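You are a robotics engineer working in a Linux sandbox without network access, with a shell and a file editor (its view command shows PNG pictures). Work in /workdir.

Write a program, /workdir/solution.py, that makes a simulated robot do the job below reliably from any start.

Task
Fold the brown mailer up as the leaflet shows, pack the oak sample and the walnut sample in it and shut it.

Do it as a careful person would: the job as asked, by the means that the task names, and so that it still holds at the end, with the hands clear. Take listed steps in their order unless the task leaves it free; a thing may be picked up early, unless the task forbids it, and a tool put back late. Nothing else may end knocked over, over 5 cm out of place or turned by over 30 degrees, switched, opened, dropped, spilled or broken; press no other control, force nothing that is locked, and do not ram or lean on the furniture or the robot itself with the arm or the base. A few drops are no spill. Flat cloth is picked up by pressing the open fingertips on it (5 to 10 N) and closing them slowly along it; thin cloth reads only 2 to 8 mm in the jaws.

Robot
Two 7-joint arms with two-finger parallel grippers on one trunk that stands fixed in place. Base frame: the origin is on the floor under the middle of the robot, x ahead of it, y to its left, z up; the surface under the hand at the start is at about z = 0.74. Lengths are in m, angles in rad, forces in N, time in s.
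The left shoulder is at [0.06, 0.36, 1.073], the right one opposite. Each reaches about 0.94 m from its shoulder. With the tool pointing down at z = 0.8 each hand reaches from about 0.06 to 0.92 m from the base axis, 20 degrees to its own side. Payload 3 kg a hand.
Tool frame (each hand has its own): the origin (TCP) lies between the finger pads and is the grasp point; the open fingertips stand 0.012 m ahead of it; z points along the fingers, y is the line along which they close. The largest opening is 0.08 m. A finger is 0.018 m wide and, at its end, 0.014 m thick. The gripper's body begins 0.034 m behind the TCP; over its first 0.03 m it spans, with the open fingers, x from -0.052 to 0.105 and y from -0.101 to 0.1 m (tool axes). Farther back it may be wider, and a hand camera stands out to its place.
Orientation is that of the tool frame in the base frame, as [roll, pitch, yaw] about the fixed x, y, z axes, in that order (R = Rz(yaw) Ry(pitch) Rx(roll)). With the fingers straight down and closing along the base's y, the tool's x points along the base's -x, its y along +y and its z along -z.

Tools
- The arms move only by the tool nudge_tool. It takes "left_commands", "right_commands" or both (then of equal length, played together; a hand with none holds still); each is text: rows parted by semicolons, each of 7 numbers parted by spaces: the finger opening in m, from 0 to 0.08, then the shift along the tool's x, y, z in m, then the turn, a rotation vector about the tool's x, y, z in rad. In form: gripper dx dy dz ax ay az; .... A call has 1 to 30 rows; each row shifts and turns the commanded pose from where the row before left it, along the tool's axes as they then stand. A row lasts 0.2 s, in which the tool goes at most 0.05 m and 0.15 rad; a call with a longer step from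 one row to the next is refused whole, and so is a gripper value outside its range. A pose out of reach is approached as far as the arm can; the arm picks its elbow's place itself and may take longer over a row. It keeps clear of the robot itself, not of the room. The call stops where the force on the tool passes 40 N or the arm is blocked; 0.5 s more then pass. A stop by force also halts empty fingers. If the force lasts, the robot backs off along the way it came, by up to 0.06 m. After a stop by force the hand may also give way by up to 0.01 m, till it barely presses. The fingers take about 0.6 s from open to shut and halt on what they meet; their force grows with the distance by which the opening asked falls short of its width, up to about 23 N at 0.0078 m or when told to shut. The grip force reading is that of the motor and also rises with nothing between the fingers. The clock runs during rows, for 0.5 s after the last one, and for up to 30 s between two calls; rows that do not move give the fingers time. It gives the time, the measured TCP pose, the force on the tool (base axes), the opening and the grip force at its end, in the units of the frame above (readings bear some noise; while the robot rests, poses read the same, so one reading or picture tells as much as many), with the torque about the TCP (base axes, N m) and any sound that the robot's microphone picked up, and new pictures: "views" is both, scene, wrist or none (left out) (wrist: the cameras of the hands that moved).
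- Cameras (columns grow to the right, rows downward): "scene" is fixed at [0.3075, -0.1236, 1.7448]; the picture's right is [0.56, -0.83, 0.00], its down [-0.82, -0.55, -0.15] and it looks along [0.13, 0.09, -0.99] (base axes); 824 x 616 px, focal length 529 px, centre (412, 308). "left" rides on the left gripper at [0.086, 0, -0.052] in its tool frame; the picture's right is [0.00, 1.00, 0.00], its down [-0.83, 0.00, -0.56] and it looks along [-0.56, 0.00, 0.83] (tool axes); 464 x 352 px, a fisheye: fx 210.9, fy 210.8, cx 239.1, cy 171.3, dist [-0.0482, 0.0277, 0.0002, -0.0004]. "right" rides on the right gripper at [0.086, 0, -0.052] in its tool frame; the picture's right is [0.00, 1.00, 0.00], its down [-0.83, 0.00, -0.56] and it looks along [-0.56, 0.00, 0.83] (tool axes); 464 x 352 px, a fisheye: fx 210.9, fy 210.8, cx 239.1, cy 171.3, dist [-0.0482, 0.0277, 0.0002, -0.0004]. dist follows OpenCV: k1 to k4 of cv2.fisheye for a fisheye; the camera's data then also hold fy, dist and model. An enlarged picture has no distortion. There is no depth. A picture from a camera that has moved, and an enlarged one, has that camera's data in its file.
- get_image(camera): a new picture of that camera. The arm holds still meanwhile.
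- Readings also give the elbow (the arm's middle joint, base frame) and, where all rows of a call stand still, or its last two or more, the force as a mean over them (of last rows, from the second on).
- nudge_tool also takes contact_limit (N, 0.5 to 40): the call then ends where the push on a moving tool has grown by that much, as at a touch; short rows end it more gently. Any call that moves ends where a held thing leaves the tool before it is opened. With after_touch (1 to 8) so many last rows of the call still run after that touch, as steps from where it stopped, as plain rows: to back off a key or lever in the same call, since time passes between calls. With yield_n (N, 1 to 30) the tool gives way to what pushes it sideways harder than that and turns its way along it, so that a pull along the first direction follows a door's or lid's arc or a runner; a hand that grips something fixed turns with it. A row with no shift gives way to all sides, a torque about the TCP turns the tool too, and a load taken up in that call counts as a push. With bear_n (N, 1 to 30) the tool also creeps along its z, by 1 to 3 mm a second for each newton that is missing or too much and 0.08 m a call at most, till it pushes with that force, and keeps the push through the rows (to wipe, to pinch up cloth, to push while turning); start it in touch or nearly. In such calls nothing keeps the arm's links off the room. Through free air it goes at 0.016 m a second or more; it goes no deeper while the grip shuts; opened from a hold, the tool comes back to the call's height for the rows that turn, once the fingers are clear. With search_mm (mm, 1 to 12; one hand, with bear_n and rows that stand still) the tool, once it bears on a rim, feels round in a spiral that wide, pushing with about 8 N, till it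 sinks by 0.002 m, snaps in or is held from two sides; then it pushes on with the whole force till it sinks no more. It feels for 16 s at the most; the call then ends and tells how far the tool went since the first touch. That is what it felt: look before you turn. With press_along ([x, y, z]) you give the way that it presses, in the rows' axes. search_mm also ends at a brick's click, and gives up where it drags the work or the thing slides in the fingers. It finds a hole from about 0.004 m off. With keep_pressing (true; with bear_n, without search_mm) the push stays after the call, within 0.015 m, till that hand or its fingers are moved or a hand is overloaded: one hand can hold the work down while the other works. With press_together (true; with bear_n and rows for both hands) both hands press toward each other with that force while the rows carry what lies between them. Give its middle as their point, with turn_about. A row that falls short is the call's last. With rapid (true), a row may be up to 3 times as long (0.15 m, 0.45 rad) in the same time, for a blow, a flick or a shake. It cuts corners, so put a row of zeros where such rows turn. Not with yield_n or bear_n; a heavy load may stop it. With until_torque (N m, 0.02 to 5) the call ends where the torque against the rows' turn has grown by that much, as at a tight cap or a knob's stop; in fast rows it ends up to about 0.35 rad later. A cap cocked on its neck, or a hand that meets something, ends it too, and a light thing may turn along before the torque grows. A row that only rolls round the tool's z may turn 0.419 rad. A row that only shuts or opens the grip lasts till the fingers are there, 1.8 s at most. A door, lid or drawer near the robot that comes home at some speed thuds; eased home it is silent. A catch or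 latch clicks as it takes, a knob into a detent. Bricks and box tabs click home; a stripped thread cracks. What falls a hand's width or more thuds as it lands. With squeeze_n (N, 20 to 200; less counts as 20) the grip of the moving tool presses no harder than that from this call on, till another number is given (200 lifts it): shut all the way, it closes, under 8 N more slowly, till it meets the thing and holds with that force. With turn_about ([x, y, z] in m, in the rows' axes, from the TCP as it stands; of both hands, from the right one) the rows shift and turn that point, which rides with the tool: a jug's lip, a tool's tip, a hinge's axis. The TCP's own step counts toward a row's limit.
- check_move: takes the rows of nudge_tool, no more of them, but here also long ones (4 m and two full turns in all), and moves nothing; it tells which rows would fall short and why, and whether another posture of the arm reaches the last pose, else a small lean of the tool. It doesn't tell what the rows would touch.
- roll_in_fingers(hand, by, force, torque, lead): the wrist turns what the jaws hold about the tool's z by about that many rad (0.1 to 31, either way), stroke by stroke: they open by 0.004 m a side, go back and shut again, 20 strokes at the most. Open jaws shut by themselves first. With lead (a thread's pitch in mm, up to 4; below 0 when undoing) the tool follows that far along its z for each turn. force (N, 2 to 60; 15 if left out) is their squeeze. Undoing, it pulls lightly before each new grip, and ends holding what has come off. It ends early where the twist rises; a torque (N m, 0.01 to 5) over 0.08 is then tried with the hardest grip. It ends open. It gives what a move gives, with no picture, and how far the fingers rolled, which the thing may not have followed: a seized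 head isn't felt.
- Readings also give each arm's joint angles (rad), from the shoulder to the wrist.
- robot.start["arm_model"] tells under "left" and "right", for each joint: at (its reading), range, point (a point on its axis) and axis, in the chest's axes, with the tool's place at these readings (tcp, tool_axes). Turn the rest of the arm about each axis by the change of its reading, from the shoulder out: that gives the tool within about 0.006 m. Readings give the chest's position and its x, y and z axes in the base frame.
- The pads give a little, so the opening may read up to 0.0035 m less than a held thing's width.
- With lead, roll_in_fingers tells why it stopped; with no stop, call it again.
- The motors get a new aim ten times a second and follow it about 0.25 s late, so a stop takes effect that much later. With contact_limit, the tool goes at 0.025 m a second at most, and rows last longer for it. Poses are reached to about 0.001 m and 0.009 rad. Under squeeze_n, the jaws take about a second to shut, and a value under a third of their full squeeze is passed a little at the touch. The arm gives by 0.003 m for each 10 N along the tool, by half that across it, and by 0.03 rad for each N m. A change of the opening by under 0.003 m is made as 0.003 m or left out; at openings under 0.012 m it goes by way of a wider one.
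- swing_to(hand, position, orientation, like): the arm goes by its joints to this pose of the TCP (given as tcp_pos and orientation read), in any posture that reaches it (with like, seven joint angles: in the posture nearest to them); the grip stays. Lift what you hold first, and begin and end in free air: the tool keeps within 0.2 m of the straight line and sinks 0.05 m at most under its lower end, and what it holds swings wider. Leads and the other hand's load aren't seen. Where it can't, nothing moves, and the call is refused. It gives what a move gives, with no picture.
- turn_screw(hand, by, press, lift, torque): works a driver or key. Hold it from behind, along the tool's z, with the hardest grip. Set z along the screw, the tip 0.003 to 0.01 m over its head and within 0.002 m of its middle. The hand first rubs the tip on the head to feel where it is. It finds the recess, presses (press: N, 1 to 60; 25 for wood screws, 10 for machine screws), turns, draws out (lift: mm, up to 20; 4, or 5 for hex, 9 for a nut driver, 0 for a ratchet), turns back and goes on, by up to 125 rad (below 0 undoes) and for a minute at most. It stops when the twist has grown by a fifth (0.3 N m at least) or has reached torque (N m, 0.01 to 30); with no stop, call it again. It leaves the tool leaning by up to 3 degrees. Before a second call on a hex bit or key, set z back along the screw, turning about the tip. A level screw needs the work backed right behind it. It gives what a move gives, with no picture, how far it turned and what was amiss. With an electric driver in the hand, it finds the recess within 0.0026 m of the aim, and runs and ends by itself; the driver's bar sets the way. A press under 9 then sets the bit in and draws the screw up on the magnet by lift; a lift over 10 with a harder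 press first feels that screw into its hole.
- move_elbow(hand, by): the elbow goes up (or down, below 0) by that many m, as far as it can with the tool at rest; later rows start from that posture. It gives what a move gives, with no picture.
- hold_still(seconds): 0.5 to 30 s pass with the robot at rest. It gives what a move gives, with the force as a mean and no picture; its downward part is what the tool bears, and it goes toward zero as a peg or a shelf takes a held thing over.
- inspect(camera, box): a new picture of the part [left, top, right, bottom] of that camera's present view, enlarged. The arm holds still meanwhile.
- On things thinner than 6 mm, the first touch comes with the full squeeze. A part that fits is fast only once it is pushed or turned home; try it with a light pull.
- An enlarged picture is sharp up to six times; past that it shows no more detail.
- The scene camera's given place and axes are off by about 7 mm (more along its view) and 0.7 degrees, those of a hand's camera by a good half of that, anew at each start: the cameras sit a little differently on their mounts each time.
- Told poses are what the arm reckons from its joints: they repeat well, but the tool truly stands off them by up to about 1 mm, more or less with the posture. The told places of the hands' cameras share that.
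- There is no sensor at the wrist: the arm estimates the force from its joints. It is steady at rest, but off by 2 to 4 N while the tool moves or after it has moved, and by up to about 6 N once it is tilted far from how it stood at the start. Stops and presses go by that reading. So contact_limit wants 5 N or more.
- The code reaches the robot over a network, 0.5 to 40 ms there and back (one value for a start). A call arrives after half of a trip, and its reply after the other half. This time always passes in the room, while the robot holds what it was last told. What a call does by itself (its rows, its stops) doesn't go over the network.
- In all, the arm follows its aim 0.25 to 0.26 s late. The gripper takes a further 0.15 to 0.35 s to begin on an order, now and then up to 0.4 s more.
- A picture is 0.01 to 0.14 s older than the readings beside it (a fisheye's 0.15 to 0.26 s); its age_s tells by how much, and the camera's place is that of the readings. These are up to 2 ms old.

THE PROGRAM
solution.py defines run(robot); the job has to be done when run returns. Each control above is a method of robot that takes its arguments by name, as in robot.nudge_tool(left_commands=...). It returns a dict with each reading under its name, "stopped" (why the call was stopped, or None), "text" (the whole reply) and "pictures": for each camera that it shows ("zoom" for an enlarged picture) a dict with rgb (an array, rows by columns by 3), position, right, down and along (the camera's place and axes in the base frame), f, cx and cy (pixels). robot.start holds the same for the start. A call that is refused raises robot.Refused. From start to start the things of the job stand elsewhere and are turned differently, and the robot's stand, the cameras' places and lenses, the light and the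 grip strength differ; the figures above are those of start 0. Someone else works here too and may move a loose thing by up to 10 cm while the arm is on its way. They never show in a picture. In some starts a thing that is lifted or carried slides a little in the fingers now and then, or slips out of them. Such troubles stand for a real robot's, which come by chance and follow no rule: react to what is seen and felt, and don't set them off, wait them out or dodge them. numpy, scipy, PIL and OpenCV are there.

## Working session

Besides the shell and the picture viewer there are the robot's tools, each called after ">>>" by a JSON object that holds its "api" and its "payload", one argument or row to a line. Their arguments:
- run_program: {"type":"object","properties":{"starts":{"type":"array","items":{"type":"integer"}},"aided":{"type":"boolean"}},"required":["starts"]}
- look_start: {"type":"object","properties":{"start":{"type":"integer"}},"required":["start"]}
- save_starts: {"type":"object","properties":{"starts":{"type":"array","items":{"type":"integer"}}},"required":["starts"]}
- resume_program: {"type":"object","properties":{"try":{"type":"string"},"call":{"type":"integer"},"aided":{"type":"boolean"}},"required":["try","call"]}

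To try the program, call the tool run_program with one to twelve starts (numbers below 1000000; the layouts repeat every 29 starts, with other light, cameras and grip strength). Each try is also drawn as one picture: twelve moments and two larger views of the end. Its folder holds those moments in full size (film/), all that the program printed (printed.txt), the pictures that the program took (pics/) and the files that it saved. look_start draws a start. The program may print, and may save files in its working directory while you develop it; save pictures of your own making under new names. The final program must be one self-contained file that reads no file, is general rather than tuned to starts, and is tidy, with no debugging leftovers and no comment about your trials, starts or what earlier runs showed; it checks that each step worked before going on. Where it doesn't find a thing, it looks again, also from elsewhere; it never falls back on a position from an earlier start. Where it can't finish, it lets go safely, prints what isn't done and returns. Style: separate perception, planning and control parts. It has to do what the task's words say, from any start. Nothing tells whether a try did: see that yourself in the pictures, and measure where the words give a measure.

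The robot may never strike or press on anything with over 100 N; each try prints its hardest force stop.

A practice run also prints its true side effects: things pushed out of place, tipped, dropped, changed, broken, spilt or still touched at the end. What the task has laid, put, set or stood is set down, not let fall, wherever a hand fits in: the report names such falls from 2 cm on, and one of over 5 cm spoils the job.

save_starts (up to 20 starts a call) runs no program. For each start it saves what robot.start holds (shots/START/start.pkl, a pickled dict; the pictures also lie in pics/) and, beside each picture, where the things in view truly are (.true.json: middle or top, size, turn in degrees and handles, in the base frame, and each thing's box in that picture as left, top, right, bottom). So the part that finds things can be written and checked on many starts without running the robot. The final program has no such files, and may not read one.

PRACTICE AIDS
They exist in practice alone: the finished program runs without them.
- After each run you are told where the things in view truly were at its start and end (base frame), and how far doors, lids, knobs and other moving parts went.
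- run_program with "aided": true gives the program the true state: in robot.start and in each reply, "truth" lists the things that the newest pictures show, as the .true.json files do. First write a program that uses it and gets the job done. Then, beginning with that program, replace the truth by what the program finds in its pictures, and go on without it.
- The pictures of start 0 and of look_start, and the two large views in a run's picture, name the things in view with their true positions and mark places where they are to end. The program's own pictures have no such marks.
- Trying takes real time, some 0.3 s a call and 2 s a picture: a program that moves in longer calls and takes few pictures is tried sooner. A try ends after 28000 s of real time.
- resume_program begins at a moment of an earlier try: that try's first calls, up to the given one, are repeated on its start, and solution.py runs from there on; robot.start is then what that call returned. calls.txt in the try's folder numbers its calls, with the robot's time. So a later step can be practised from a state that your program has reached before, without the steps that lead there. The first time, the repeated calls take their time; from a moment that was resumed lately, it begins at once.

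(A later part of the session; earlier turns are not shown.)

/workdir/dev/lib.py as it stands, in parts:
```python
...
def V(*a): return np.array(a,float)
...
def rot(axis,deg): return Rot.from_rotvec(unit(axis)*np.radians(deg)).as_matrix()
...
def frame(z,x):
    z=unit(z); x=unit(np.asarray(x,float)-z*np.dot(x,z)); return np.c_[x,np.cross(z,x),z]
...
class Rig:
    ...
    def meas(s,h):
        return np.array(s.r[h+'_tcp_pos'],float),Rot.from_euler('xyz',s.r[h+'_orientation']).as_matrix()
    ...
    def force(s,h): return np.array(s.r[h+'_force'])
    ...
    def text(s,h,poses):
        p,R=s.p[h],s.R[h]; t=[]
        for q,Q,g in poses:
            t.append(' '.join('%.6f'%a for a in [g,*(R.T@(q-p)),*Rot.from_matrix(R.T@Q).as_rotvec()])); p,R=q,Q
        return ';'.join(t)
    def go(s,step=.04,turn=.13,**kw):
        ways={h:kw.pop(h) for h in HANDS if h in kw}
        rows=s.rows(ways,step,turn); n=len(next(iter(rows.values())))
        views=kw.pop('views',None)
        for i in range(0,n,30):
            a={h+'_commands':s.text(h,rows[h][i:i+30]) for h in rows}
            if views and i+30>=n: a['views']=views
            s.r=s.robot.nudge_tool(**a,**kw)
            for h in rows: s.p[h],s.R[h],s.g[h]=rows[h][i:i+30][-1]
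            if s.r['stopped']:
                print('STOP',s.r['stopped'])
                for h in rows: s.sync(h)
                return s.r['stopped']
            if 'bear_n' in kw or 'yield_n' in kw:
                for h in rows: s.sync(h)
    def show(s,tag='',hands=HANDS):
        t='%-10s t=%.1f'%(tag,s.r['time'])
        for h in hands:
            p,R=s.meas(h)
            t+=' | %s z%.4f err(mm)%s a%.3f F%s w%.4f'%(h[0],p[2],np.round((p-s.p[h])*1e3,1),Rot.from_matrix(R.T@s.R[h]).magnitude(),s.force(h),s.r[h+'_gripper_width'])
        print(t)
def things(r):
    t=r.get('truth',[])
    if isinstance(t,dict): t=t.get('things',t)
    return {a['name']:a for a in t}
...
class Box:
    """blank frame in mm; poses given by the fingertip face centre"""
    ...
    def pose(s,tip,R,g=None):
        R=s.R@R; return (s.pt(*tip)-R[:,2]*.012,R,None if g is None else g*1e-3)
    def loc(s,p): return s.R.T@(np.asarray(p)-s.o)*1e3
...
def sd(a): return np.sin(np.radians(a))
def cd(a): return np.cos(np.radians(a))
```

>>> {"api": "run_program", "payload": {
  "starts": [10],
  "aided": true
}}

```text
start 10: the program ran to its end; ended at 30 s after 14 calls; force stops 0; side effects: mailer is still touched; picture: runs/008_start10/film.png
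truly, at the start (base frame, m): brown mailer middle [0.418, 0.173, 0.741], turned -87.0 degrees; oak sample middle [0.544, -0.087, 0.748], turned -79.0 degrees; brown mailer inside top [0.422, 0.173, 0.743], turned -87.0 degrees; walnut sample middle [0.442, -0.185, 0.748], turned 109.0 degrees; brown mailer left back ear middle [0.497, 0.292, 0.741], turned to 0.0 degrees (shut 90.0, open 0.0); brown mailer left lid wing middle [0.585, 0.287, 0.741], turned to 0.0 degrees (shut 90.0, open 0.0); brown mailer left outer wall middle [0.411, 0.297, 0.741], turned to -0.0 degrees (shut 90.0, open 0.0); brown mailer left wall top middle [0.409, 0.331, 0.741], turned to 0.0 degrees (shut 90.0, open 0.0); brown mailer back wall middle [0.505, 0.178, 0.741], turned to -0.0 degrees (shut 90.0, open 0.0); brown mailer lid middle [0.59, 0.182, 0.741], turned to -0.0 degrees (shut 90.0, open 0.0); brown mailer left inner wall middle [0.408, 0.364, 0.741], turned to 0.0 degrees (shut 90.0, open 0.0); end bracket middle [0.525, -0.338, 0.757], turned 5.0 degrees; brown mailer tuck flap middle [0.672, 0.187, 0.741], turned to -0.0 degrees (shut 90.0, open 0.0); brown mailer left front ear middle [0.326, 0.283, 0.741], turned to -0.0 degrees (shut 90.0, open 0.0); brown mailer right inner wall middle [0.429, -0.018, 0.741], turned to 0.0 degrees (shut 90.0, open 0.0); red sanding drum middle [0.543, 0.543, 0.75], turned 90.0 degrees
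truly, at the end (base frame, m): brown mailer middle [0.419, 0.173, 0.741], turned -87.0 degrees; oak sample middle [0.544, -0.087, 0.748], turned -79.0 degrees; brown mailer inside top [0.423, 0.173, 0.743], turned -87.0 degrees; walnut sample middle [0.442, -0.185, 0.748], turned 109.0 degrees; brown mailer left inner wall middle [0.408, 0.364, 0.744], turned to 1.3 degrees (shut 90.0, open 0.0); brown mailer right outer wall middle [0.426, 0.049, 0.742], turned to 0.0 degrees (shut 90.0, open 0.0); brown mailer left wall top middle [0.41, 0.33, 0.742], turned to 1.2 degrees (shut 90.0, open 0.0); brown mailer right wall top middle [0.428, 0.015, 0.742], turned to -0.0 degrees (shut 90.0, open 0.0); brown mailer right back ear middle [0.511, 0.063, 0.742], turned to 0.0 degrees (shut 90.0, open 0.0); brown mailer right front ear middle [0.34, 0.053, 0.742], turned to 0.0 degrees (shut 90.0, open 0.0); brown mailer front wall middle [0.332, 0.168, 0.742], turned to 0.0 degrees (shut 90.0, open 0.0); brown mailer back wall middle [0.506, 0.178, 0.741], turned to 0.0 degrees (shut 90.0, open 0.0); brown mailer left outer wall middle [0.412, 0.297, 0.742], turned to 0.4 degrees (shut 90.0, open 0.0); brown mailer right inner wall middle [0.43, -0.018, 0.742], turned to -0.0 degrees (shut 90.0, open 0.0); brown mailer left front ear middle [0.327, 0.283, 0.742], turned to 0.0 degrees (shut 90.0, open 0.0); brown mailer left back ear middle [0.498, 0.292, 0.742], turned to 0.0 degrees (shut 90.0, open 0.0)
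truly, parts that move: brown mailer left back ear turns from 90 (shut) to 0 (open) degrees: 0 at the start, 0 to 0 on the way, 0 at the end; brown mailer left lid wing turns from 90 (shut) to 0 (open) degrees: 0 at the start, 0 to 0 on the way, 0 at the end; brown mailer left outer wall turns from 90 (shut) to 0 (open) degrees: -0 at the start, -0 to 0.4 on the way, 0.4 at the end; brown mailer left wall top turns from 90 (shut) to 0 (open) degrees: 0 at the start, 0 to 1.2 on the way, 1.2 at the end; brown mailer back wall turns from 90 (shut) to 0 (open) degrees: -0 at the start, -0 to -0 on the way, 0 at the end; brown mailer lid turns from 90 (shut) to 0 (open) degrees: -0 at the start, -0 to -0 on the way, -0 at the end; brown mailer left inner wall turns from 90 (shut) to 0 (open) degrees: 0 at the start, 0 to 1.3 on the way, 1.3 at the end; brown mailer tuck flap turns from 90 (shut) to 0 (open) degrees: -0 at the start, -0 to -0 on the way, -0 at the end
k [0.  8.3 1.3] liw=0 low=0 lwt=0 @[0.419, 0.173, 0.741] 0
10 [-0.7  0.7  0.4] liw=1 low=0 lwt=1 @[0.419, 0.173, 0.741] 0
30 [-1.1 -0.6  0.6] liw=1 low=0 lwt=1 @[0.419, 0.173, 0.741] 0
45 [-1.3 -0.8  0.7] liw=1 low=0 lwt=1 @[0.419, 0.173, 0.741] 0
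rel [-2.4 -0.7  0.2] liw=1 low=0 lwt=1 @[0.419, 0.173, 0.741] 0
90 [-1.8  0.9  1.5] liw=1 low=0 lwt=1 @[0.419, 0.173, 0.741] 0
rel [-0.8 -2.5  1.3] liw=1 low=0 lwt=1 @[0.419, 0.173, 0.741] 0
135 [-0.8  0.2  2.9] liw=1 low=0 lwt=1 @[0.419, 0.173, 0.741] 0
rel [-1.2  0.4  1.1] liw=1 low=0 lwt=1 @[0.419, 0.173, 0.741] 0
rel10 [-1.2  0.6  0.9] liw=1 low=0 lwt=1 @[0.419, 0.173, 0.741] 0
```

```bash
cd /workdir; cat >> dev/lib.py <<'E'
def ang(r):
    sh=lambda k:''.join(w[0] for w in k.split()[2:]) if k!='brown mailer lid' else 'lid'
    return {sh(k):a['now'] for k,a in things(r).items() if 'now' in a and 'mailer' in k}
E
cat > solution.py <<'E'
import sys; sys.path.insert(0,'/workdir/dev')
from lib import *
def run(robot):
    g=Rig(robot); B=Box((.418,.173),-86.8)
    RL=frame(-Z,-X); RR=frame(-Z,X)
    def st(t,h):
        a=ang(g.r); k=[a.get(h[0]+n,np.nan) for n in ('ow','wt','iw')]
        print(t,B.loc(g.meas(h)[0]).round(1),g.force(h),k,'tip %.1f'%(np.radians(k)@[125,65,58]))
    g.go(left=[B.pose((-240,0,100),RL,0),B.pose((-240,0,10),RL)],right=[B.pose((60,0,100),RR,0),B.pose((60,0,10),RR)])
    g.go(left=[B.pose((-235,0,.5),RL)],right=[B.pose((60,0,-1),RR)],step=.004)
    g.go(right=[None]*3,bear_n=14,keep_pressing=True,views='both')
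    robot.inspect(camera='left',box=[200,190,280,270])
    for z in (0,1,2,3,4,5,6,8,10,12,15):
        g.go(left=[B.pose((-220+2.5-9+z*z/120,0,z),RL)]); st('z%d'%z,'left')
    g.go(left=[B.pose((-240,0,30),RL),B.pose((-60,0,30),RL)],right=[B.pose((60,0,30),RR),B.pose((190,0,30),frame(-Z,-Y)@rot(X,0),60)])
    g.go(left=[B.pose((-60,0,-1),RL)],step=.01); g.go(left=[None]*3,bear_n=14,keep_pressing=True,views='both')
    R=rot(Y,-5)@frame(-Z,-Y)
    if R[2,1]*R[0,1]>0: R=rot(Y,5)@frame(-Z,-Y)
    out=R[:,1]*np.sign(R[0,1])
    def pad(u,z): return B.pose(V(u,0,z)-out*30,R,60)
    g.go(right=[pad(228,10),pad(228,1.3)],step=.01,views='both')
    for z in (0,1,2,3,4,5,6,8,10,12,15):
        g.go(right=[pad(219.5-2.5-z*z/120,1.3+z)]); st('z%d'%z,'right')
E
```

```text
(no output)
```

>>> {"api": "run_program", "payload": {
  "starts": [10],
  "aided": true
}}

```text
start 10: the program ran to its end; ended at 29 s after 30 calls; force stops 2, the hardest at 40 N; side effects: mailer is still touched; picture: runs/009_start10/film.png
truly, at the start (base frame, m): brown mailer middle [0.418, 0.173, 0.741], turned -87.0 degrees; oak sample middle [0.544, -0.087, 0.748], turned -79.0 degrees; brown mailer inside top [0.422, 0.173, 0.743], turned -87.0 degrees; walnut sample middle [0.442, -0.185, 0.748], turned 109.0 degrees; brown mailer left back ear middle [0.497, 0.292, 0.741], turned to 0.0 degrees (shut 90.0, open 0.0); brown mailer left lid wing middle [0.585, 0.287, 0.741], turned to 0.0 degrees (shut 90.0, open 0.0); brown mailer left outer wall middle [0.411, 0.297, 0.741], turned to -0.0 degrees (shut 90.0, open 0.0); brown mailer left wall top middle [0.409, 0.331, 0.741], turned to 0.0 degrees (shut 90.0, open 0.0); brown mailer back wall middle [0.505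, 0.178, 0.741], turned to -0.0 degrees (shut 90.0, open 0.0); brown mailer lid middle [0.59, 0.182, 0.741], turned to -0.0 degrees (shut 90.0, open 0.0); brown mailer left inner wall middle [0.408, 0.364, 0.741], turned to 0.0 degrees (shut 90.0, open 0.0); end bracket middle [0.525, -0.338, 0.757], turned 5.0 degrees; brown mailer tuck flap middle [0.672, 0.187, 0.741], turned to -0.0 degrees (shut 90.0, open 0.0); brown mailer left front ear middle [0.326, 0.283, 0.741], turned to -0.0 degrees (shut 90.0, open 0.0); brown mailer right inner wall middle [0.429, -0.018, 0.741], turned to 0.0 degrees (shut 90.0, open 0.0); red sanding drum middle [0.543, 0.543, 0.75], turned 90.0 degrees
truly, at the end (base frame, m): brown mailer middle [0.42, 0.176, 0.742], turned -87.0 degrees; oak sample middle [0.544, -0.087, 0.748], turned -79.0 degrees; brown mailer inside top [0.424, 0.176, 0.743], turned -87.0 degrees; walnut sample middle [0.442, -0.185, 0.748], turned 109.0 degrees; brown mailer right inner wall middle [0.43, -0.015, 0.742], turned to -0.0 degrees (shut 90.0, open 0.0); brown mailer right wall top middle [0.428, 0.019, 0.742], turned to -0.0 degrees (shut 90.0, open 0.0); brown mailer left outer wall middle [0.413, 0.3, 0.742], turned to 0.0 degrees (shut 90.0, open 0.0); brown mailer right outer wall middle [0.426, 0.052, 0.742], turned to 0.0 degrees (shut 90.0, open 0.0); brown mailer left wall top middle [0.412, 0.334, 0.742], turned to 1.1 degrees (shut 90.0, open 0.0); brown mailer left front ear middle [0.328, 0.287, 0.742], turned to 0.0 degrees (shut 90.0, open 0.0); brown mailer front wall middle [0.333, 0.172, 0.742], turned to 0.0 degrees (shut 90.0, open 0.0); brown mailer left back ear middle [0.499, 0.296, 0.742], turned to 0.0 degrees (shut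 90.0, open 0.0); brown mailer back wall middle [0.507, 0.181, 0.742], turned to -0.0 degrees (shut 90.0, open 0.0); brown mailer right front ear middle [0.34, 0.057, 0.742], turned to 0.0 degrees (shut 90.0, open 0.0); brown mailer right back ear middle [0.511, 0.066, 0.742], turned to 0.0 degrees (shut 90.0, open 0.0); brown mailer left inner wall middle [0.41, 0.367, 0.743], turned to 1.2 degrees (shut 90.0, open 0.0)
truly, parts that move: brown mailer left back ear turns from 90 (shut) to 0 (open) degrees: 0 at the start, 0 to 0 on the way, 0 at the end; brown mailer left lid wing turns from 90 (shut) to 0 (open) degrees: 0 at the start, 0 to 0 on the way, 0 at the end; brown mailer left outer wall turns from 90 (shut) to 0 (open) degrees: -0 at the start, -0 to 2.1 on the way, 0 at the end; brown mailer left wall top turns from 90 (shut) to 0 (open) degrees: 0 at the start, 0 to 1.1 on the way, 1.1 at the end; brown mailer back wall turns from 90 (shut) to 0 (open) degrees: -0 at the start, -0 to -0 on the way, -0 at the end; brown mailer lid turns from 90 (shut) to 0 (open) degrees: -0 at the start, -0 to -0 on the way, -0 at the end; brown mailer left inner wall turns from 90 (shut) to 0 (open) degrees: 0 at the start, 0 to 1.2 on the way, 1.2 at the end; brown mailer tuck flap turns from 90 (shut) to 0 (open) degrees: -0 at the start, -0 to -0 on the way, -0 at the end
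z0 [-228.6   -0.6   12.2] [-0.6  8.6  4.6] [-0.0, 0.0, -0.0] tip 0.0
z1 [-228.6   -0.6   12.3] [0.2 8.1 1.5] [0.1, 0.0, -0.0] tip 0.2
z2 [-228.7   -0.5   13.7] [0.2 8.1 1. ] [0.6, 0.0, -0.0] tip 1.3
z3 [-228.7   -0.6   14.8] [0.6 7.8 1.4] [1.1, 0.0, -0.0] tip 2.4
z4 [-228.4   -0.3   15.6] [0.5 7.6 1.2] [1.4, 0.1, 0.0] tip 3.2
z5 [-228.3   -0.3   16.8] [1.1 7.4 1.2] [1.8, 0.2, 0.0] tip 4.2
z6 [-228.5   -0.4   17.5] [1.1 7.6 0.9] [2.1, 0.4, 0.1] tip 5.1
z8 [-228.    -0.4   19.5] [1.4 7.4 0.8] [2.1, 0.9, 0.8] tip 6.4
z10 [-225.7   -1.    21.5] [ 0.6 -0.3  2. ] [0.0, 1.1, 1.2] tip 2.5
z12 [-225.1   -0.7   23.7] [ 0.2 -0.1  1.9] [0.0, 1.1, 1.2] tip 2.5
z15 [-224.8   -0.6   26.9] [-0.6  0.4  1.3] [-0.0, 1.1, 1.2] tip 2.5
STOP stopped in row 4 (left hand): the force on the tool passed its limit at 40 N (the readings are from after the stop); the commanded pose is now the measured one
STOP stopped in row 3 (right hand): the force on the tool passed its limit at 40 N (the readings are from after the stop); the commanded pose is now the measured one
z0 [188.6   0.4  15.6] [ 0.7 -0.5 -0.1] [0.0, -0.0, -0.0] tip 0.0
z1 [188.5  -0.   16.6] [0.7 0.5 0.2] [0.0, -0.0, -0.0] tip 0.0
z2 [188.2   0.1  17.7] [-0.2  0.   0.6] [0.0, -0.0, -0.0] tip 0.0
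z3 [188.2   0.1  18.8] [-0.1  0.   0.4] [0.0, -0.0, -0.0] tip 0.0
z4 [188.4  -0.1  19.6] [-0.1  0.1  0.9] [0.0, -0.0, -0.0] tip 0.0
z5 [188.2  -0.1  20.6] [0.7 0.  0.7] [0.0, -0.0, -0.0] tip 0.0
z6 [188.3  -0.1  21.9] [0.6 0.2 0.4] [0.0, -0.0, -0.0] tip 0.0
z8 [187.2  -0.   23.8] [ 1.  -0.2  0.4] [0.0, -0.0, -0.0] tip 0.0
z10 [187.3  -0.1  25.8] [ 0.9  0.7 -0.6] [0.0, -0.0, -0.0] tip 0.0
z12 [187.2   0.1  27.7] [1.9 1.4 0. ] [0.0, -0.0, -0.0] tip 0.0
z15 [186.5   0.2  31.2] [ 2.1  1.4 -0.2] [0.0, -0.0, -0.0] tip 0.0
```

```bash
cd /workdir; cat > solution.py <<'E'
import sys; sys.path.insert(0,'/workdir/dev')
from lib import *
def run(robot):
    g=Rig(robot); B=Box((.418,.173),-86.8)
    RL=frame(-Z,-X); RR=frame(-Z,X)
    def st(t,h):
        a=ang(g.r); k=[a.get(h[0]+n,np.nan) for n in ('ow','wt','iw')]
        print(t,B.loc(g.meas(h)[0]).round(1),g.force(h),k,'tip %.1f'%(np.radians(k)@[125,65,58]))
    R=rot(Y,5)@frame(-Z,-Y)
    out=R[:,1]*np.sign(R[0,1]); print(out)
    def pad(u,z): return B.pose(V(u,0,z)-out*30,R,60)
    g.go(left=[B.pose((-60,0,100),RL,0),B.pose((-60,0,10),RL)],right=[pad(228,100),pad(228,10)])
    g.go(left=[B.pose((-60,0,1),RL)],right=[pad(228,1.8)],step=.002); g.go(left=[None]*3,bear_n=18,keep_pressing=True,views='both'); g.show()
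    robot.inspect(camera='right',box=[120,180,220,280])
    for z in (0,1,2,4,6,8,10,12,15,20,25,30):
        g.go(right=[pad(219-2.5-z*z/120,1.6+z)],step=.003); st('z%d'%z,'right')
    g.go(right=[pad(230,35)],views='both'); st('rel','right')
E
```

```text
(no output)
```

>>> {"api": "run_program", "payload": {
  "starts": [10],
  "aided": true
}}

```text
start 10: the program ran to its end; ended at 18 s after 17 calls; force stops 0; side effects: mailer is still touched; picture: runs/010_start10/film.png
truly, at the start (base frame, m): brown mailer middle [0.418, 0.173, 0.741], turned -87.0 degrees; oak sample middle [0.544, -0.087, 0.748], turned -79.0 degrees; brown mailer inside top [0.422, 0.173, 0.743], turned -87.0 degrees; walnut sample middle [0.442, -0.185, 0.748], turned 109.0 degrees; brown mailer left back ear middle [0.497, 0.292, 0.741], turned to 0.0 degrees (shut 90.0, open 0.0); brown mailer left lid wing middle [0.585, 0.287, 0.741], turned to 0.0 degrees (shut 90.0, open 0.0); brown mailer left outer wall middle [0.411, 0.297, 0.741], turned to -0.0 degrees (shut 90.0, open 0.0); brown mailer left wall top middle [0.409, 0.331, 0.741], turned to 0.0 degrees (shut 90.0, open 0.0); brown mailer back wall middle [0.505, 0.178, 0.741], turned to -0.0 degrees (shut 90.0, open 0.0); brown mailer lid middle [0.59, 0.182, 0.741], turned to -0.0 degrees (shut 90.0, open 0.0); brown mailer left inner wall middle [0.408, 0.364, 0.741], turned to 0.0 degrees (shut 90.0, open 0.0); end bracket middle [0.525, -0.338, 0.757], turned 5.0 degrees; brown mailer tuck flap middle [0.672, 0.187, 0.741], turned to -0.0 degrees (shut 90.0, open 0.0); brown mailer left front ear middle [0.326, 0.283, 0.741], turned to -0.0 degrees (shut 90.0, open 0.0); brown mailer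 right inner wall middle [0.429, -0.018, 0.741], turned to 0.0 degrees (shut 90.0, open 0.0); red sanding drum middle [0.543, 0.543, 0.75], turned 90.0 degrees
truly, at the end (base frame, m): brown mailer middle [0.418, 0.174, 0.741], turned -87.0 degrees; oak sample middle [0.544, -0.087, 0.748], turned -79.0 degrees; brown mailer inside top [0.422, 0.174, 0.743], turned -87.0 degrees; walnut sample middle [0.442, -0.185, 0.748], turned 109.0 degrees; brown mailer right inner wall middle [0.429, -0.017, 0.742], turned to 0.2 degrees (shut 90.0, open 0.0); brown mailer left outer wall middle [0.411, 0.297, 0.742], turned to 0.0 degrees (shut 90.0, open 0.0); brown mailer right wall top middle [0.427, 0.016, 0.742], turned to 0.1 degrees (shut 90.0, open 0.0); brown mailer right outer wall middle [0.425, 0.05, 0.742], turned to 0.2 degrees (shut 90.0, open 0.0); brown mailer left wall top middle [0.41, 0.331, 0.742], turned to -0.0 degrees (shut 90.0, open 0.0); brown mailer left front ear middle [0.326, 0.284, 0.742], turned to 0.0 degrees (shut 90.0, open 0.0); brown mailer left back ear middle [0.497, 0.293, 0.742], turned to 0.0 degrees (shut 90.0, open 0.0); brown mailer front wall middle [0.332, 0.169, 0.742], turned to 0.0 degrees (shut 90.0, open 0.0); brown mailer back wall middle [0.505, 0.178, 0.741], turned to 0.0 degrees (shut 90.0, open 0.0); brown mailer right back ear middle [0.51, 0.064, 0.742], turned to 0.0 degrees (shut 90.0, open 0.0); brown mailer left inner wall middle [0.408, 0.364, 0.742], turned to -0.0 degrees (shut 90.0, open 0.0); brown mailer right front ear middle [0.339, 0.054, 0.742], turned to 0.0 degrees (shut 90.0, open 0.0)
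truly, parts that move: brown mailer left back ear turns from 90 (shut) to 0 (open) degrees: 0 at the start, 0 to 0 on the way, 0 at the end; brown mailer left lid wing turns from 90 (shut) to 0 (open) degrees: 0 at the start, 0 to 0 on the way, 0 at the end; brown mailer left outer wall turns from 90 (shut) to 0 (open) degrees: -0 at the start, -0 to -0 on the way, 0 at the end; brown mailer left wall top turns from 90 (shut) to 0 (open) degrees: 0 at the start, 0 to 0 on the way, -0 at the end; brown mailer back wall turns from 90 (shut) to 0 (open) degrees: -0 at the start, -0 to -0 on the way, 0 at the end; brown mailer lid turns from 90 (shut) to 0 (open) degrees: -0 at the start, -0 to -0 on the way, -0 at the end; brown mailer left inner wall turns from 90 (shut) to 0 (open) degrees: 0 at the start, 0 to 0 on the way, -0 at the end; brown mailer tuck flap turns from 90 (shut) to 0 (open) degrees: -0 at the start, -0 to -0 on the way, -0 at the end
[ 0.9962 -0.     -0.0872]
           t=6.2 | l z0.7554 err(mm)[0. 0. 0.] a0.000 F[-6.5  1.9 19.7] w0.0000 | r z0.7568 err(mm)[-0.6 -0.6  0.1] a0.004 F[1.3 1.  2. ] w0.0600
z0 [190.4   0.2  16. ] [ 1.5 -4.6  1.6] [0.1, 0.0, 0.0] tip 0.2
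z1 [190.1   0.3  16.5] [ 1.7 -6.1  1.9] [0.3, 0.0, 0.0] tip 0.7
z2 [189.6  -0.1  17.8] [ 1.4 -4.2  1.5] [0.8, 0.1, 0.0] tip 1.9
z4 [189.7  -0.2  19.5] [ 1.1 -3.8  0.9] [1.1, 0.6, 0.5] tip 3.6
z6 [189.4  -0.1  21.2] [ 1.7 -4.5  1. ] [1.4, 1.2, 1.0] tip 5.4
z8 [189.3  -0.3  24.1] [ 1.4 -4.2  1. ] [1.7, 2.0, 1.8] tip 7.8
z10 [189.3  -0.3  25.7] [ 1.8 -4.4  1. ] [1.9, 2.6, 2.4] tip 9.5
z12 [188.7  -0.4  27.7] [ 2.  -4.7  0.8] [2.1, 3.3, 3.1] tip 11.5
z15 [188.1  -0.3  30.7] [ 2. -7.  2.] [2.2, 4.7, 4.6] tip 14.8
z20 [184.4  -0.7  36.3] [ 1.7 -1.6  0.3] [0.2, 0.1, 0.2] tip 0.8
z25 [182.5  -0.6  41.1] [ 0.5 -0.4  0.3] [0.2, 0.1, 0.2] tip 0.8
z30 [180.2  -0.5  46.7] [ 0.5  0.  -0.1] [0.2, 0.1, 0.2] tip 0.8
rel [201.2   0.9  50. ] [0.5 0.8 1.6] [0.2, 0.1, 0.2] tip 0.8
```

```bash
cd /workdir; python3 -c "
from PIL import Image
import glob
fs=glob.glob('runs/009*/pics/*zoom.png')+glob.glob('runs/010*/pics/*zoom.png')+sorted(glob.glob('runs/010*/pics/*right.png'))[1:2]+sorted(glob.glob('runs/010*/pics/*left.png'))[1:2]
W=Image.new('RGB',(1200,900))
for i,f in enumerate(fs): W.paste(Image.open(f).resize((600,450)),(600*(i%2),450*(i//2)))
W.save('/tmp/m.png')"
```

```text
(no output)
```

View /tmp/m.png

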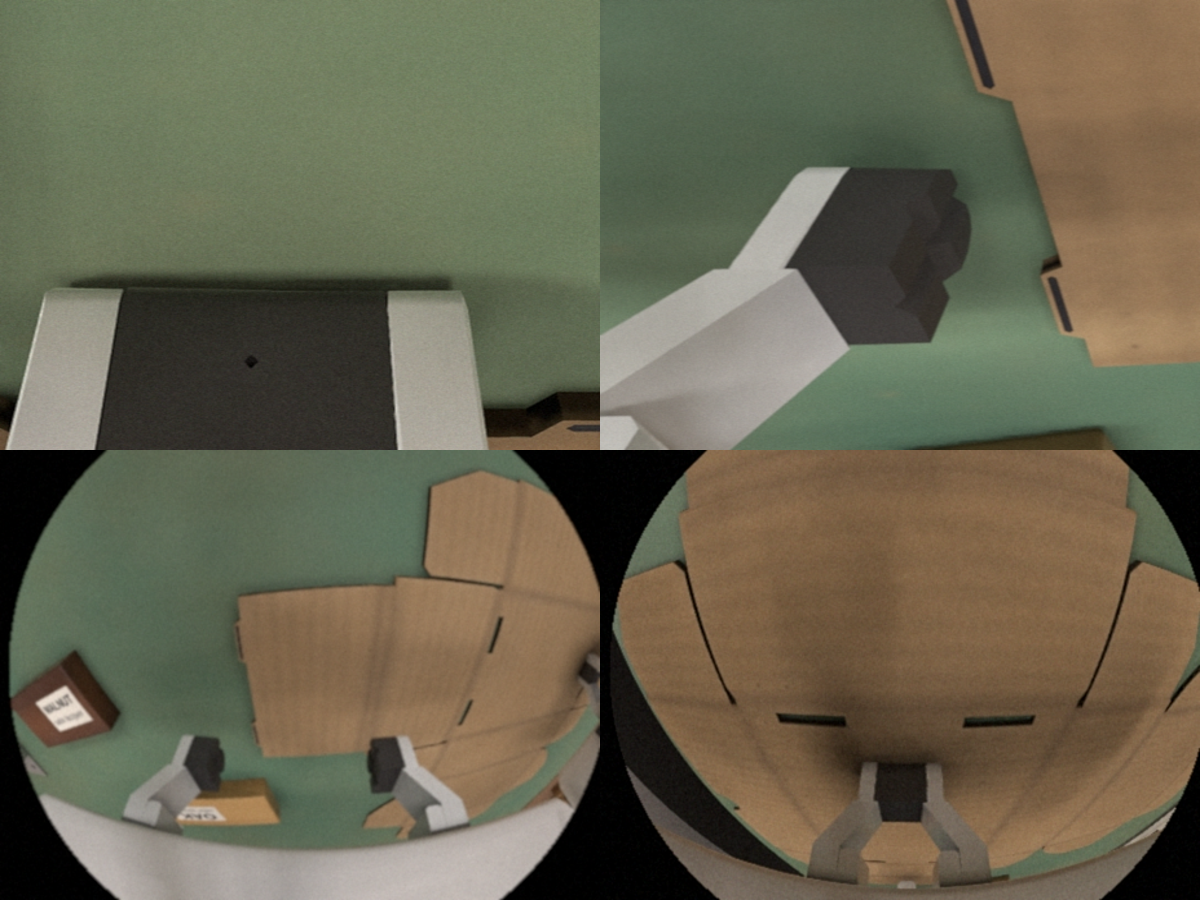

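```bash
cd /workdir; cat > solution.py <<'E'
import sys; sys.path.insert(0,'/workdir/dev')
from lib import *
def run(robot):
    g=Rig(robot); B=Box((.418,.173),-86.8)
    RH=frame(-Z,Y); RW=frame(-Z,-Y)
    def st(t):
        a=ang(g.r); m=things(g.r).get('brown mailer',{})
        print(t,B.loc(g.meas('right')[0]).round(1),g.force('right'),a.get('fw'),a.get('bw'),m.get('centre'),m.get('yaw'),m.get('tilt'))
    g.go(left=[B.pose((0,44,150),frame(-Z,-X),50),B.pose((0,44,60),RH),B.pose((0,44,10),RH)],right=[B.pose((150,-160,150),RW,0)])
    g.go(left=[B.pose((0,44,1),RH)],step=.002); g.go(left=[None]*3,bear_n=10); g.show()
    B=Box((.418-.03,.173),-86.8)
    g.go(left=[(B.pose((0,44,0),RH)[0],)],step=.005,views='both'); g.show(); st('dragged')
    g.go(left=[None]*3,bear_n=18,keep_pressing=True)
    g.go(right=[B.pose((30,-135,60),RW),B.pose((30,-135,8),RW)])
    g.go(right=[B.pose((30,-135,-6),RW)],step=.002,views='both'); st('down')
    L=60.5;H=56.5
    def at(a,k=2.5,dz=-6): return B.pose((30,-H-9-(L-k)*cd(a),dz+(L-k)*sd(a)),RW)
    g.go(right=[at(0)],step=.002); st('0')
    for a in (3,6,9,12,16,20,25,30,37,45): g.go(right=[at(a)],step=.003); st(a)
    g.go(right=[B.pose((30,-135,30),RW)],step=.005,views='both'); st('rel')
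    g.go(right=[B.pose((30,-135,15),RW),B.pose((30,-110,20),RW),B.pose((30,-85,35),RW),B.pose((30,-67,40),RW)],step=.005,views='both'); st('90')
    for v in (-70,-75,-80,-90,-120): g.go(right=[B.pose((30,v,40),RW)],step=.005); st(v)
    robot.hold_still(seconds=10); g.go(right=[None],views='both'); st('rel10')
E
```

```text
(no output)
```

>>> {"api": "run_program", "payload": {
  "starts": [10],
  "aided": true
}}

```text
start 10: the program ran to its end; ended at 46 s after 27 calls; force stops 0; side effects: mailer is still touched; picture: runs/011_start10/film.png
truly, at the start (base frame, m): brown mailer middle [0.418, 0.173, 0.741], turned -87.0 degrees; oak sample middle [0.544, -0.087, 0.748], turned -79.0 degrees; brown mailer inside top [0.422, 0.173, 0.743], turned -87.0 degrees; walnut sample middle [0.442, -0.185, 0.748], turned 109.0 degrees; brown mailer left back ear middle [0.497, 0.292, 0.741], turned to 0.0 degrees (shut 90.0, open 0.0); brown mailer left lid wing middle [0.585, 0.287, 0.741], turned to 0.0 degrees (shut 90.0, open 0.0); brown mailer left outer wall middle [0.411, 0.297, 0.741], turned to -0.0 degrees (shut 90.0, open 0.0); brown mailer left wall top middle [0.409, 0.331, 0.741], turned to 0.0 degrees (shut 90.0, open 0.0); brown mailer back wall middle [0.505, 0.178, 0.741], turned to -0.0 degrees (shut 90.0, open 0.0); brown mailer lid middle [0.59, 0.182, 0.741], turned to -0.0 degrees (shut 90.0, open 0.0); brown mailer left inner wall middle [0.408, 0.364, 0.741], turned to 0.0 degrees (shut 90.0, open 0.0); end bracket middle [0.525, -0.338, 0.757], turned 5.0 degrees; brown mailer tuck flap middle [0.672, 0.187, 0.741], turned to -0.0 degrees (shut 90.0, open 0.0); brown mailer left front ear middle [0.326,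 0.283, 0.741], turned to -0.0 degrees (shut 90.0, open 0.0); brown mailer right inner wall middle [0.429, -0.018, 0.741], turned to 0.0 degrees (shut 90.0, open 0.0); red sanding drum middle [0.543, 0.543, 0.75], turned 90.0 degrees
truly, at the end (base frame, m): brown mailer middle [0.393, 0.172, 0.741], turned -87.0 degrees; oak sample middle [0.544, -0.087, 0.748], turned -79.0 degrees; brown mailer inside top [0.397, 0.172, 0.743], turned -87.0 degrees; walnut sample middle [0.442, -0.185, 0.748], turned 109.0 degrees; brown mailer back wall middle [0.48, 0.177, 0.741], turned to 0.0 degrees (shut 90.0, open 0.0); brown mailer left back ear middle [0.472, 0.291, 0.742], turned to 0.0 degrees (shut 90.0, open 0.0); brown mailer right back ear middle [0.484, 0.062, 0.742], turned to 0.0 degrees (shut 90.0, open 0.0); brown mailer front wall middle [0.306, 0.167, 0.742], turned to 0.0 degrees (shut 90.0, open 0.0); brown mailer left outer wall middle [0.386, 0.296, 0.742], turned to 0.0 degrees (shut 90.0, open 0.0); brown mailer right outer wall middle [0.399, 0.048, 0.742], turned to 0.0 degrees (shut 90.0, open 0.0); brown mailer lid middle [0.565, 0.181, 0.741], turned to -0.0 degrees (shut 90.0, open 0.0); brown mailer right front ear middle [0.313, 0.052, 0.742], turned to 0.0 degrees (shut 90.0, open 0.0); brown mailer left wall top middle [0.384, 0.329, 0.742], turned to -0.0 degrees (shut 90.0, open 0.0); brown mailer right wall top middle [0.401, 0.014, 0.742], turned to -0.0 degrees (shut 90.0, open 0.0); brown mailer left lid wing middle [0.56, 0.285, 0.742], turned to 0.0 degrees (shut 90.0, open 0.0); brown mailer right lid wing middle [0.571, 0.077, 0.742], turned to 0.0 degrees (shut 90.0, open 0.0)
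truly, parts that move: brown mailer left back ear turns from 90 (shut) to 0 (open) degrees: 0 at the start, 0 to 0 on the way, 0 at the end; brown mailer left lid wing turns from 90 (shut) to 0 (open) degrees: 0 at the start, 0 to 0 on the way, 0 at the end; brown mailer left outer wall turns from 90 (shut) to 0 (open) degrees: -0 at the start, -0 to -0 on the way, 0 at the end; brown mailer left wall top turns from 90 (shut) to 0 (open) degrees: 0 at the start, 0 to 0 on the way, -0 at the end; brown mailer back wall turns from 90 (shut) to 0 (open) degrees: -0 at the start, -0 to -0 on the way, 0 at the end; brown mailer lid turns from 90 (shut) to 0 (open) degrees: -0 at the start, -0 to -0 on the way, -0 at the end; brown mailer left inner wall turns from 90 (shut) to 0 (open) degrees: 0 at the start, 0 to 0 on the way, 0 at the end; brown mailer tuck flap turns from 90 (shut) to 0 (open) degrees: -0 at the start, -0 to -0 on the way, -0 at the end
           t=8.6 | l z0.7555 err(mm)[0. 0. 0.] a0.000 F[-3.5  1.8 10.1] w0.0500 | r z0.9027 err(mm)[-0.5 -0.6  0.4] a0.003 F[ 0.7  0.4 -0.1] w0.0000
           t=10.5 | l z0.7554 err(mm)[ 2.7 -1.2  3.1] a0.005 F[ 5.  -0.2 15.7] w0.0500 | r z0.9027 err(mm)[-0.4 -0.6  0.4] a0.003 F[0.5 0.3 0. ] w0.0000
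dragged [ 152.3 -130.5  162.4] [0.5 0.3 0. ] 0.0 0.0 [0.393, 0.172, 0.741] -87.0 0
down [ 129.6 -131.5  130.8] [ 0.5 -0.5  1.2] 0.0 0.0 [0.393, 0.172, 0.741] -87.0 0
0 [ 129.8 -129.2  131.1] [0.2 0.1 1.1] 0.0 0.0 [0.393, 0.172, 0.741] -87.0 0
3 [ 129.8 -129.3  131.1] [0.1 0.3 1.2] 0.0 0.0 [0.393, 0.172, 0.741] -87.0 0
6 [ 129.8 -129.3  131.1] [0.1 0.2 1.3] 0.0 0.0 [0.393, 0.172, 0.741] -87.0 0
9 [ 129.8 -129.3  131.1] [0.  0.2 1.2] 0.0 0.0 [0.393, 0.172, 0.741] -87.0 0
12 [ 129.8 -129.3  131.1] [0.1 0.3 1.1] 0.0 0.0 [0.393, 0.172, 0.741] -87.0 0
16 [ 129.8 -129.3  131.1] [0.1 0.2 1.4] 0.0 0.0 [0.393, 0.172, 0.741] -87.0 0
20 [ 129.8 -129.3  131.1] [0.3 0.2 1.3] 0.0 0.0 [0.393, 0.172, 0.741] -87.0 0
25 [ 129.8 -129.3  131.1] [0.1 0.  1.3] 0.0 0.0 [0.393, 0.172, 0.741] -87.0 0
30 [ 129.8 -129.3  131.1] [0.3 0.  1.3] 0.0 0.0 [0.393, 0.172, 0.741] -87.0 0
37 [ 129.8 -129.3  131.1] [0.1 0.1 1.2] 0.0 0.0 [0.393, 0.172, 0.741] -87.0 0
45 [ 129.8 -129.3  131.1] [0.1 0.2 1.3] 0.0 0.0 [0.393, 0.172, 0.741] -87.0 0
rel [ 129.8 -157.1  126.9] [ 1.3  1.7 -0.2] 0.0 0.0 [0.393, 0.172, 0.741] -87.0 0
90 [ 129.8 -125.6  120.6] [ 0.2  0.2 -0.1] 0.0 0.0 [0.393, 0.172, 0.741] -87.0 0
-70 [ 129.6 -129.1  120.7] [0.3 0.1 0. ] 0.0 0.0 [0.393, 0.172, 0.741] -87.0 0
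-75 [ 129.3 -133.8  120.8] [ 1.1 -0.3  0.9] 0.0 0.0 [0.393, 0.172, 0.741] -87.0 0
-80 [ 129.5 -139.1  120.7] [-0.1  1.   0.4] 0.0 0.0 [0.393, 0.172, 0.741] -87.0 0
-90 [ 129.4 -148.6  121.3] [0.2 0.6 0.4] 0.0 0.0 [0.393, 0.172, 0.741] -87.0 0
-120 [ 129.  -179.3  120.9] [ 1.3 -0.3  1.5] 0.0 0.0 [0.393, 0.172, 0.741] -87.0 0
rel10 [ 129.  -179.   120.9] [ 1.6 -0.3  1.5] 0.0 0.0 [0.393, 0.172, 0.741] -87.0 0
```

```bash
cd /workdir; cat >> dev/lib.py <<'E'
def check(g,**ways):
    return g.robot.check_move(**{h+'_commands':g.text(h,[(w[0],w[1],0.) for w in ws]) for h,ws in ways.items()})
def lean(deg,az,cam):
    """tool whose body leans by deg toward azimuth az (deg); cam: azimuth of the camera side when upright"""
    d=V(cd(az),sd(az),0); return rot(np.cross(Z,d),deg)@frame(-Z,V(cd(cam),sd(cam),0))
E
cat > solution.py <<'E'
import sys; sys.path.insert(0,'/workdir/dev')
from lib import *
def run(robot):
    g=Rig(robot); B=Box((.393,.172),-86.8)
    r=check(g,left=[B.pose((0,44,60),lean(0,0,180)),B.pose((0,44,3),lean(0,0,90))],right=[B.pose((150,-160,150),lean(0,0,-90)),B.pose((30,-135,0),lean(0,0,-90))])
    print(r)
    B=Box((.42,.10),-90)
    for name,L,R in [('vert out',lean(0,0,180),lean(0,0,0)),('vert back',lean(0,0,-90),lean(0,0,-90)),('l20 back',lean(20,180,-90),lean(20,0,-90)),('l15 out',lean(15,180,180),lean(15,0,0)),('l30 top',lean(30,180,0),lean(30,0,180)),('l50 top',lean(50,180,0),lean(50,0,180))]:
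        r=check(g,left=[B.pose((-200,0,150),lean(0,0,-90)),B.pose((-200,0,100),L)]+[B.pose((-u,0,30),L) for u in range(160,0,-10)],right=[B.pose((200,0,150),lean(0,0,-90)),B.pose((200,0,100),R)]+[B.pose((u,0,30),R) for u in range(160,0,-10)])
        print(name,r['text'][:600])
E
```

```text
(no output)
```

>>> {"api": "run_program", "payload": {
  "starts": [10]
}}

```text
start 10: the program ran to its end; ended at 0 s after 7 calls; force stops 0; side effects: none; picture: runs/012_start10/film.png
truly, at the start (base frame, m): brown mailer middle [0.418, 0.173, 0.741], turned -87.0 degrees; oak sample middle [0.544, -0.087, 0.748], turned -79.0 degrees; brown mailer inside top [0.422, 0.173, 0.743], turned -87.0 degrees; walnut sample middle [0.442, -0.185, 0.748], turned 109.0 degrees; brown mailer left back ear middle [0.497, 0.292, 0.741], turned to 0.0 degrees (shut 90.0, open 0.0); brown mailer left lid wing middle [0.585, 0.287, 0.741], turned to 0.0 degrees (shut 90.0, open 0.0); brown mailer left outer wall middle [0.411, 0.297, 0.741], turned to -0.0 degrees (shut 90.0, open 0.0); brown mailer left wall top middle [0.409, 0.331, 0.741], turned to 0.0 degrees (shut 90.0, open 0.0); brown mailer back wall middle [0.505, 0.178, 0.741], turned to -0.0 degrees (shut 90.0, open 0.0); brown mailer lid middle [0.59, 0.182, 0.741], turned to -0.0 degrees (shut 90.0, open 0.0); brown mailer left inner wall middle [0.408, 0.364, 0.741], turned to 0.0 degrees (shut 90.0, open 0.0); end bracket middle [0.525, -0.338, 0.757], turned 5.0 degrees; brown mailer tuck flap middle [0.672, 0.187, 0.741], turned to -0.0 degrees (shut 90.0, open 0.0); brown mailer left front ear middle [0.326, 0.283, 0.741], turned to -0.0 degrees (shut 90.0, open 0.0); brown mailer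 right inner wall middle [0.429, -0.018, 0.741], turned to 0.0 degrees (shut 90.0, open 0.0); red sanding drum middle [0.543, 0.543, 0.75], turned 90.0 degrees
truly, at the end (base frame, m): brown mailer middle [0.418, 0.173, 0.741], turned -87.0 degrees; oak sample middle [0.544, -0.087, 0.748], turned -79.0 degrees; brown mailer inside top [0.422, 0.173, 0.743], turned -87.0 degrees; walnut sample middle [0.442, -0.185, 0.748], turned 109.0 degrees; brown mailer left back ear middle [0.497, 0.292, 0.741], turned to 0.0 degrees (shut 90.0, open 0.0); brown mailer left lid wing middle [0.585, 0.287, 0.741], turned to 0.0 degrees (shut 90.0, open 0.0); brown mailer left outer wall middle [0.411, 0.297, 0.741], turned to -0.0 degrees (shut 90.0, open 0.0); brown mailer left wall top middle [0.409, 0.331, 0.741], turned to 0.0 degrees (shut 90.0, open 0.0); brown mailer back wall middle [0.505, 0.178, 0.741], turned to -0.0 degrees (shut 90.0, open 0.0); brown mailer lid middle [0.59, 0.182, 0.741], turned to -0.0 degrees (shut 90.0, open 0.0); brown mailer left inner wall middle [0.408, 0.364, 0.741], turned to 0.0 degrees (shut 90.0, open 0.0); end bracket middle [0.525, -0.338, 0.757], turned 5.0 degrees; brown mailer tuck flap middle [0.672, 0.187, 0.741], turned to -0.0 degrees (shut 90.0, open 0.0); brown mailer left front ear middle [0.326, 0.283, 0.741], turned to -0.0 degrees (shut 90.0, open 0.0); brown mailer right inner wall middle [0.429, -0.018, 0.741], turned to 0.0 degrees (shut 90.0, open 0.0); red sanding drum middle [0.543, 0.543, 0.75], turned 90.0 degrees
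truly, parts that move: brown mailer left back ear turns from 90 (shut) to 0 (open) degrees: 0 at the start, 0 to 0 on the way, 0 at the end; brown mailer left lid wing turns from 90 (shut) to 0 (open) degrees: 0 at the start, 0 to 0 on the way, 0 at the end; brown mailer left outer wall turns from 90 (shut) to 0 (open) degrees: -0 at the start, -0 to -0 on the way, -0 at the end; brown mailer left wall top turns from 90 (shut) to 0 (open) degrees: 0 at the start, 0 to 0 on the way, 0 at the end; brown mailer back wall turns from 90 (shut) to 0 (open) degrees: -0 at the start, -0 to -0 on the way, -0 at the end; brown mailer lid turns from 90 (shut) to 0 (open) degrees: -0 at the start, -0 to -0 on the way, -0 at the end; brown mailer left inner wall turns from 90 (shut) to 0 (open) degrees: 0 at the start, 0 to 0 on the way, 0 at the end; brown mailer tuck flap turns from 90 (shut) to 0 (open) degrees: -0 at the start, -0 to -0 on the way, -0 at the end
{'stopped': None, 'text': 'every row is in reach', 'every row is in reach': '', 'pictures': {}}
vert out every row is in reach
vert back left hand would fall short: row 16, 17 (row 16: the arm would meet the other arm; short by 0.011 m and 0.0 rad; another posture of the arm reaches the last pose)
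right hand would fall short: row 15, 16 (row 15: the arm would meet the other arm; short by 0.01 m and 0.0 rad; another posture of the arm reaches the last pose)
l20 back every row is in reach
l15 out every row is in reach
l30 top every row is in reach
l50 top every row is in reach
```

```bash
cd /workdir; python3 - <<'E'
s=open('dev/lib.py').read()
s=s.replace("""            if s.r['stopped']:
                print('STOP',s.r['stopped'])""","""            notes=[l for l in s.r['text'].split('\\n') if not l.startswith(('time','left_','right_','chest','left joints','right joints','truth'))]
            if notes and not s.r['stopped']: print('NOTE',notes)
            for h in rows:
                if np.linalg.norm(s.meas(h)[0]-s.p[h])>.012 and not s.r['stopped'] and not kw: print('SHORT',h,(s.meas(h)[0]-s.p[h])*1e3)
            if s.r['stopped']:
                print('STOP',s.r['stopped'][:110])""")
open('dev/lib.py','w').write(s)
E
cat > solution.py <<'E'
import sys; sys.path.insert(0,'/workdir/dev')
from lib import *
def run(robot):
    g=Rig(robot); B=Box((.418,.173),-86.8)
    RH=lean(0,0,180); RW=lean(15,0,-90)
    def st(t):
        a=ang(g.r); m=things(g.r).get('brown mailer',{})
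        print(t,B.loc(g.meas('right')[0]).round(1),g.force('right'),a.get('fw'),a.get('bw'),m.get('centre'),m.get('yaw'),m.get('tilt'))
    g.go(left=[B.pose((0,44,150),RH,50),B.pose((0,44,10),RH)],right=[B.pose((200,-160,150),RW,0)])
    g.go(left=[B.pose((0,44,1),RH)],step=.002); g.go(left=[None]*3,bear_n=10)
    B=Box((.418-.035,.173),-86.8)
    g.go(left=[(B.pose((0,44,0),RH)[0],)],step=.005,views='both');st('dragged')
    B=Box((.418-.030,.173),-86.8); RH=lean(0,0,180)
    g.go(left=[B.pose((0,44,20),RH),B.pose((-90,0,20),RH),B.pose((-90,0,8),RH)])
    RH=lean(15,180,90)
    g.go(left=[B.pose((-90,0,30),lean(0,0,180),0),B.pose((-70,0,30),RH),B.pose((-70,0,12),RH)])
    g.go(left=[B.pose((-70,0,5),RH)],step=.002)
    g.go(left=[None]*3,bear_n=18,keep_pressing=True)
    g.go(right=[B.pose((70,-135,60),RW),B.pose((70,-135,8),RW)])
    g.go(right=[B.pose((70,-135,-8),RW)],step=.002,views='both'); st('down')
    L=60.5;H=56.5
    def at(a,k=1.5,dz=-8): return B.pose((70,-H-9-(L-k)*cd(a),dz+(L-k)*sd(a)),RW)
    g.go(right=[at(0)],step=.002); st('0')
    for a in (4,8,12,16,20,25,30,37,45): g.go(right=[at(a)],step=.003); st(a)
    g.go(right=[B.pose((70,-135,30),RW)],step=.005,views='both'); st('rel')
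    g.go(right=[B.pose((70,-135,10),RW),B.pose((70,-120,10),RW),B.pose((70,-105,25),RW),B.pose((70,-85,35),RW),B.pose((70,-67,40),RW)],step=.005,views='both'); st('90')
    for v in (-70,-75,-80,-90,-120): g.go(right=[B.pose((70,v,40),RW)],step=.005); st(v)
    robot.hold_still(seconds=10); g.go(right=[None],views='both'); st('rel10')
E
```

```text
(no output)
```

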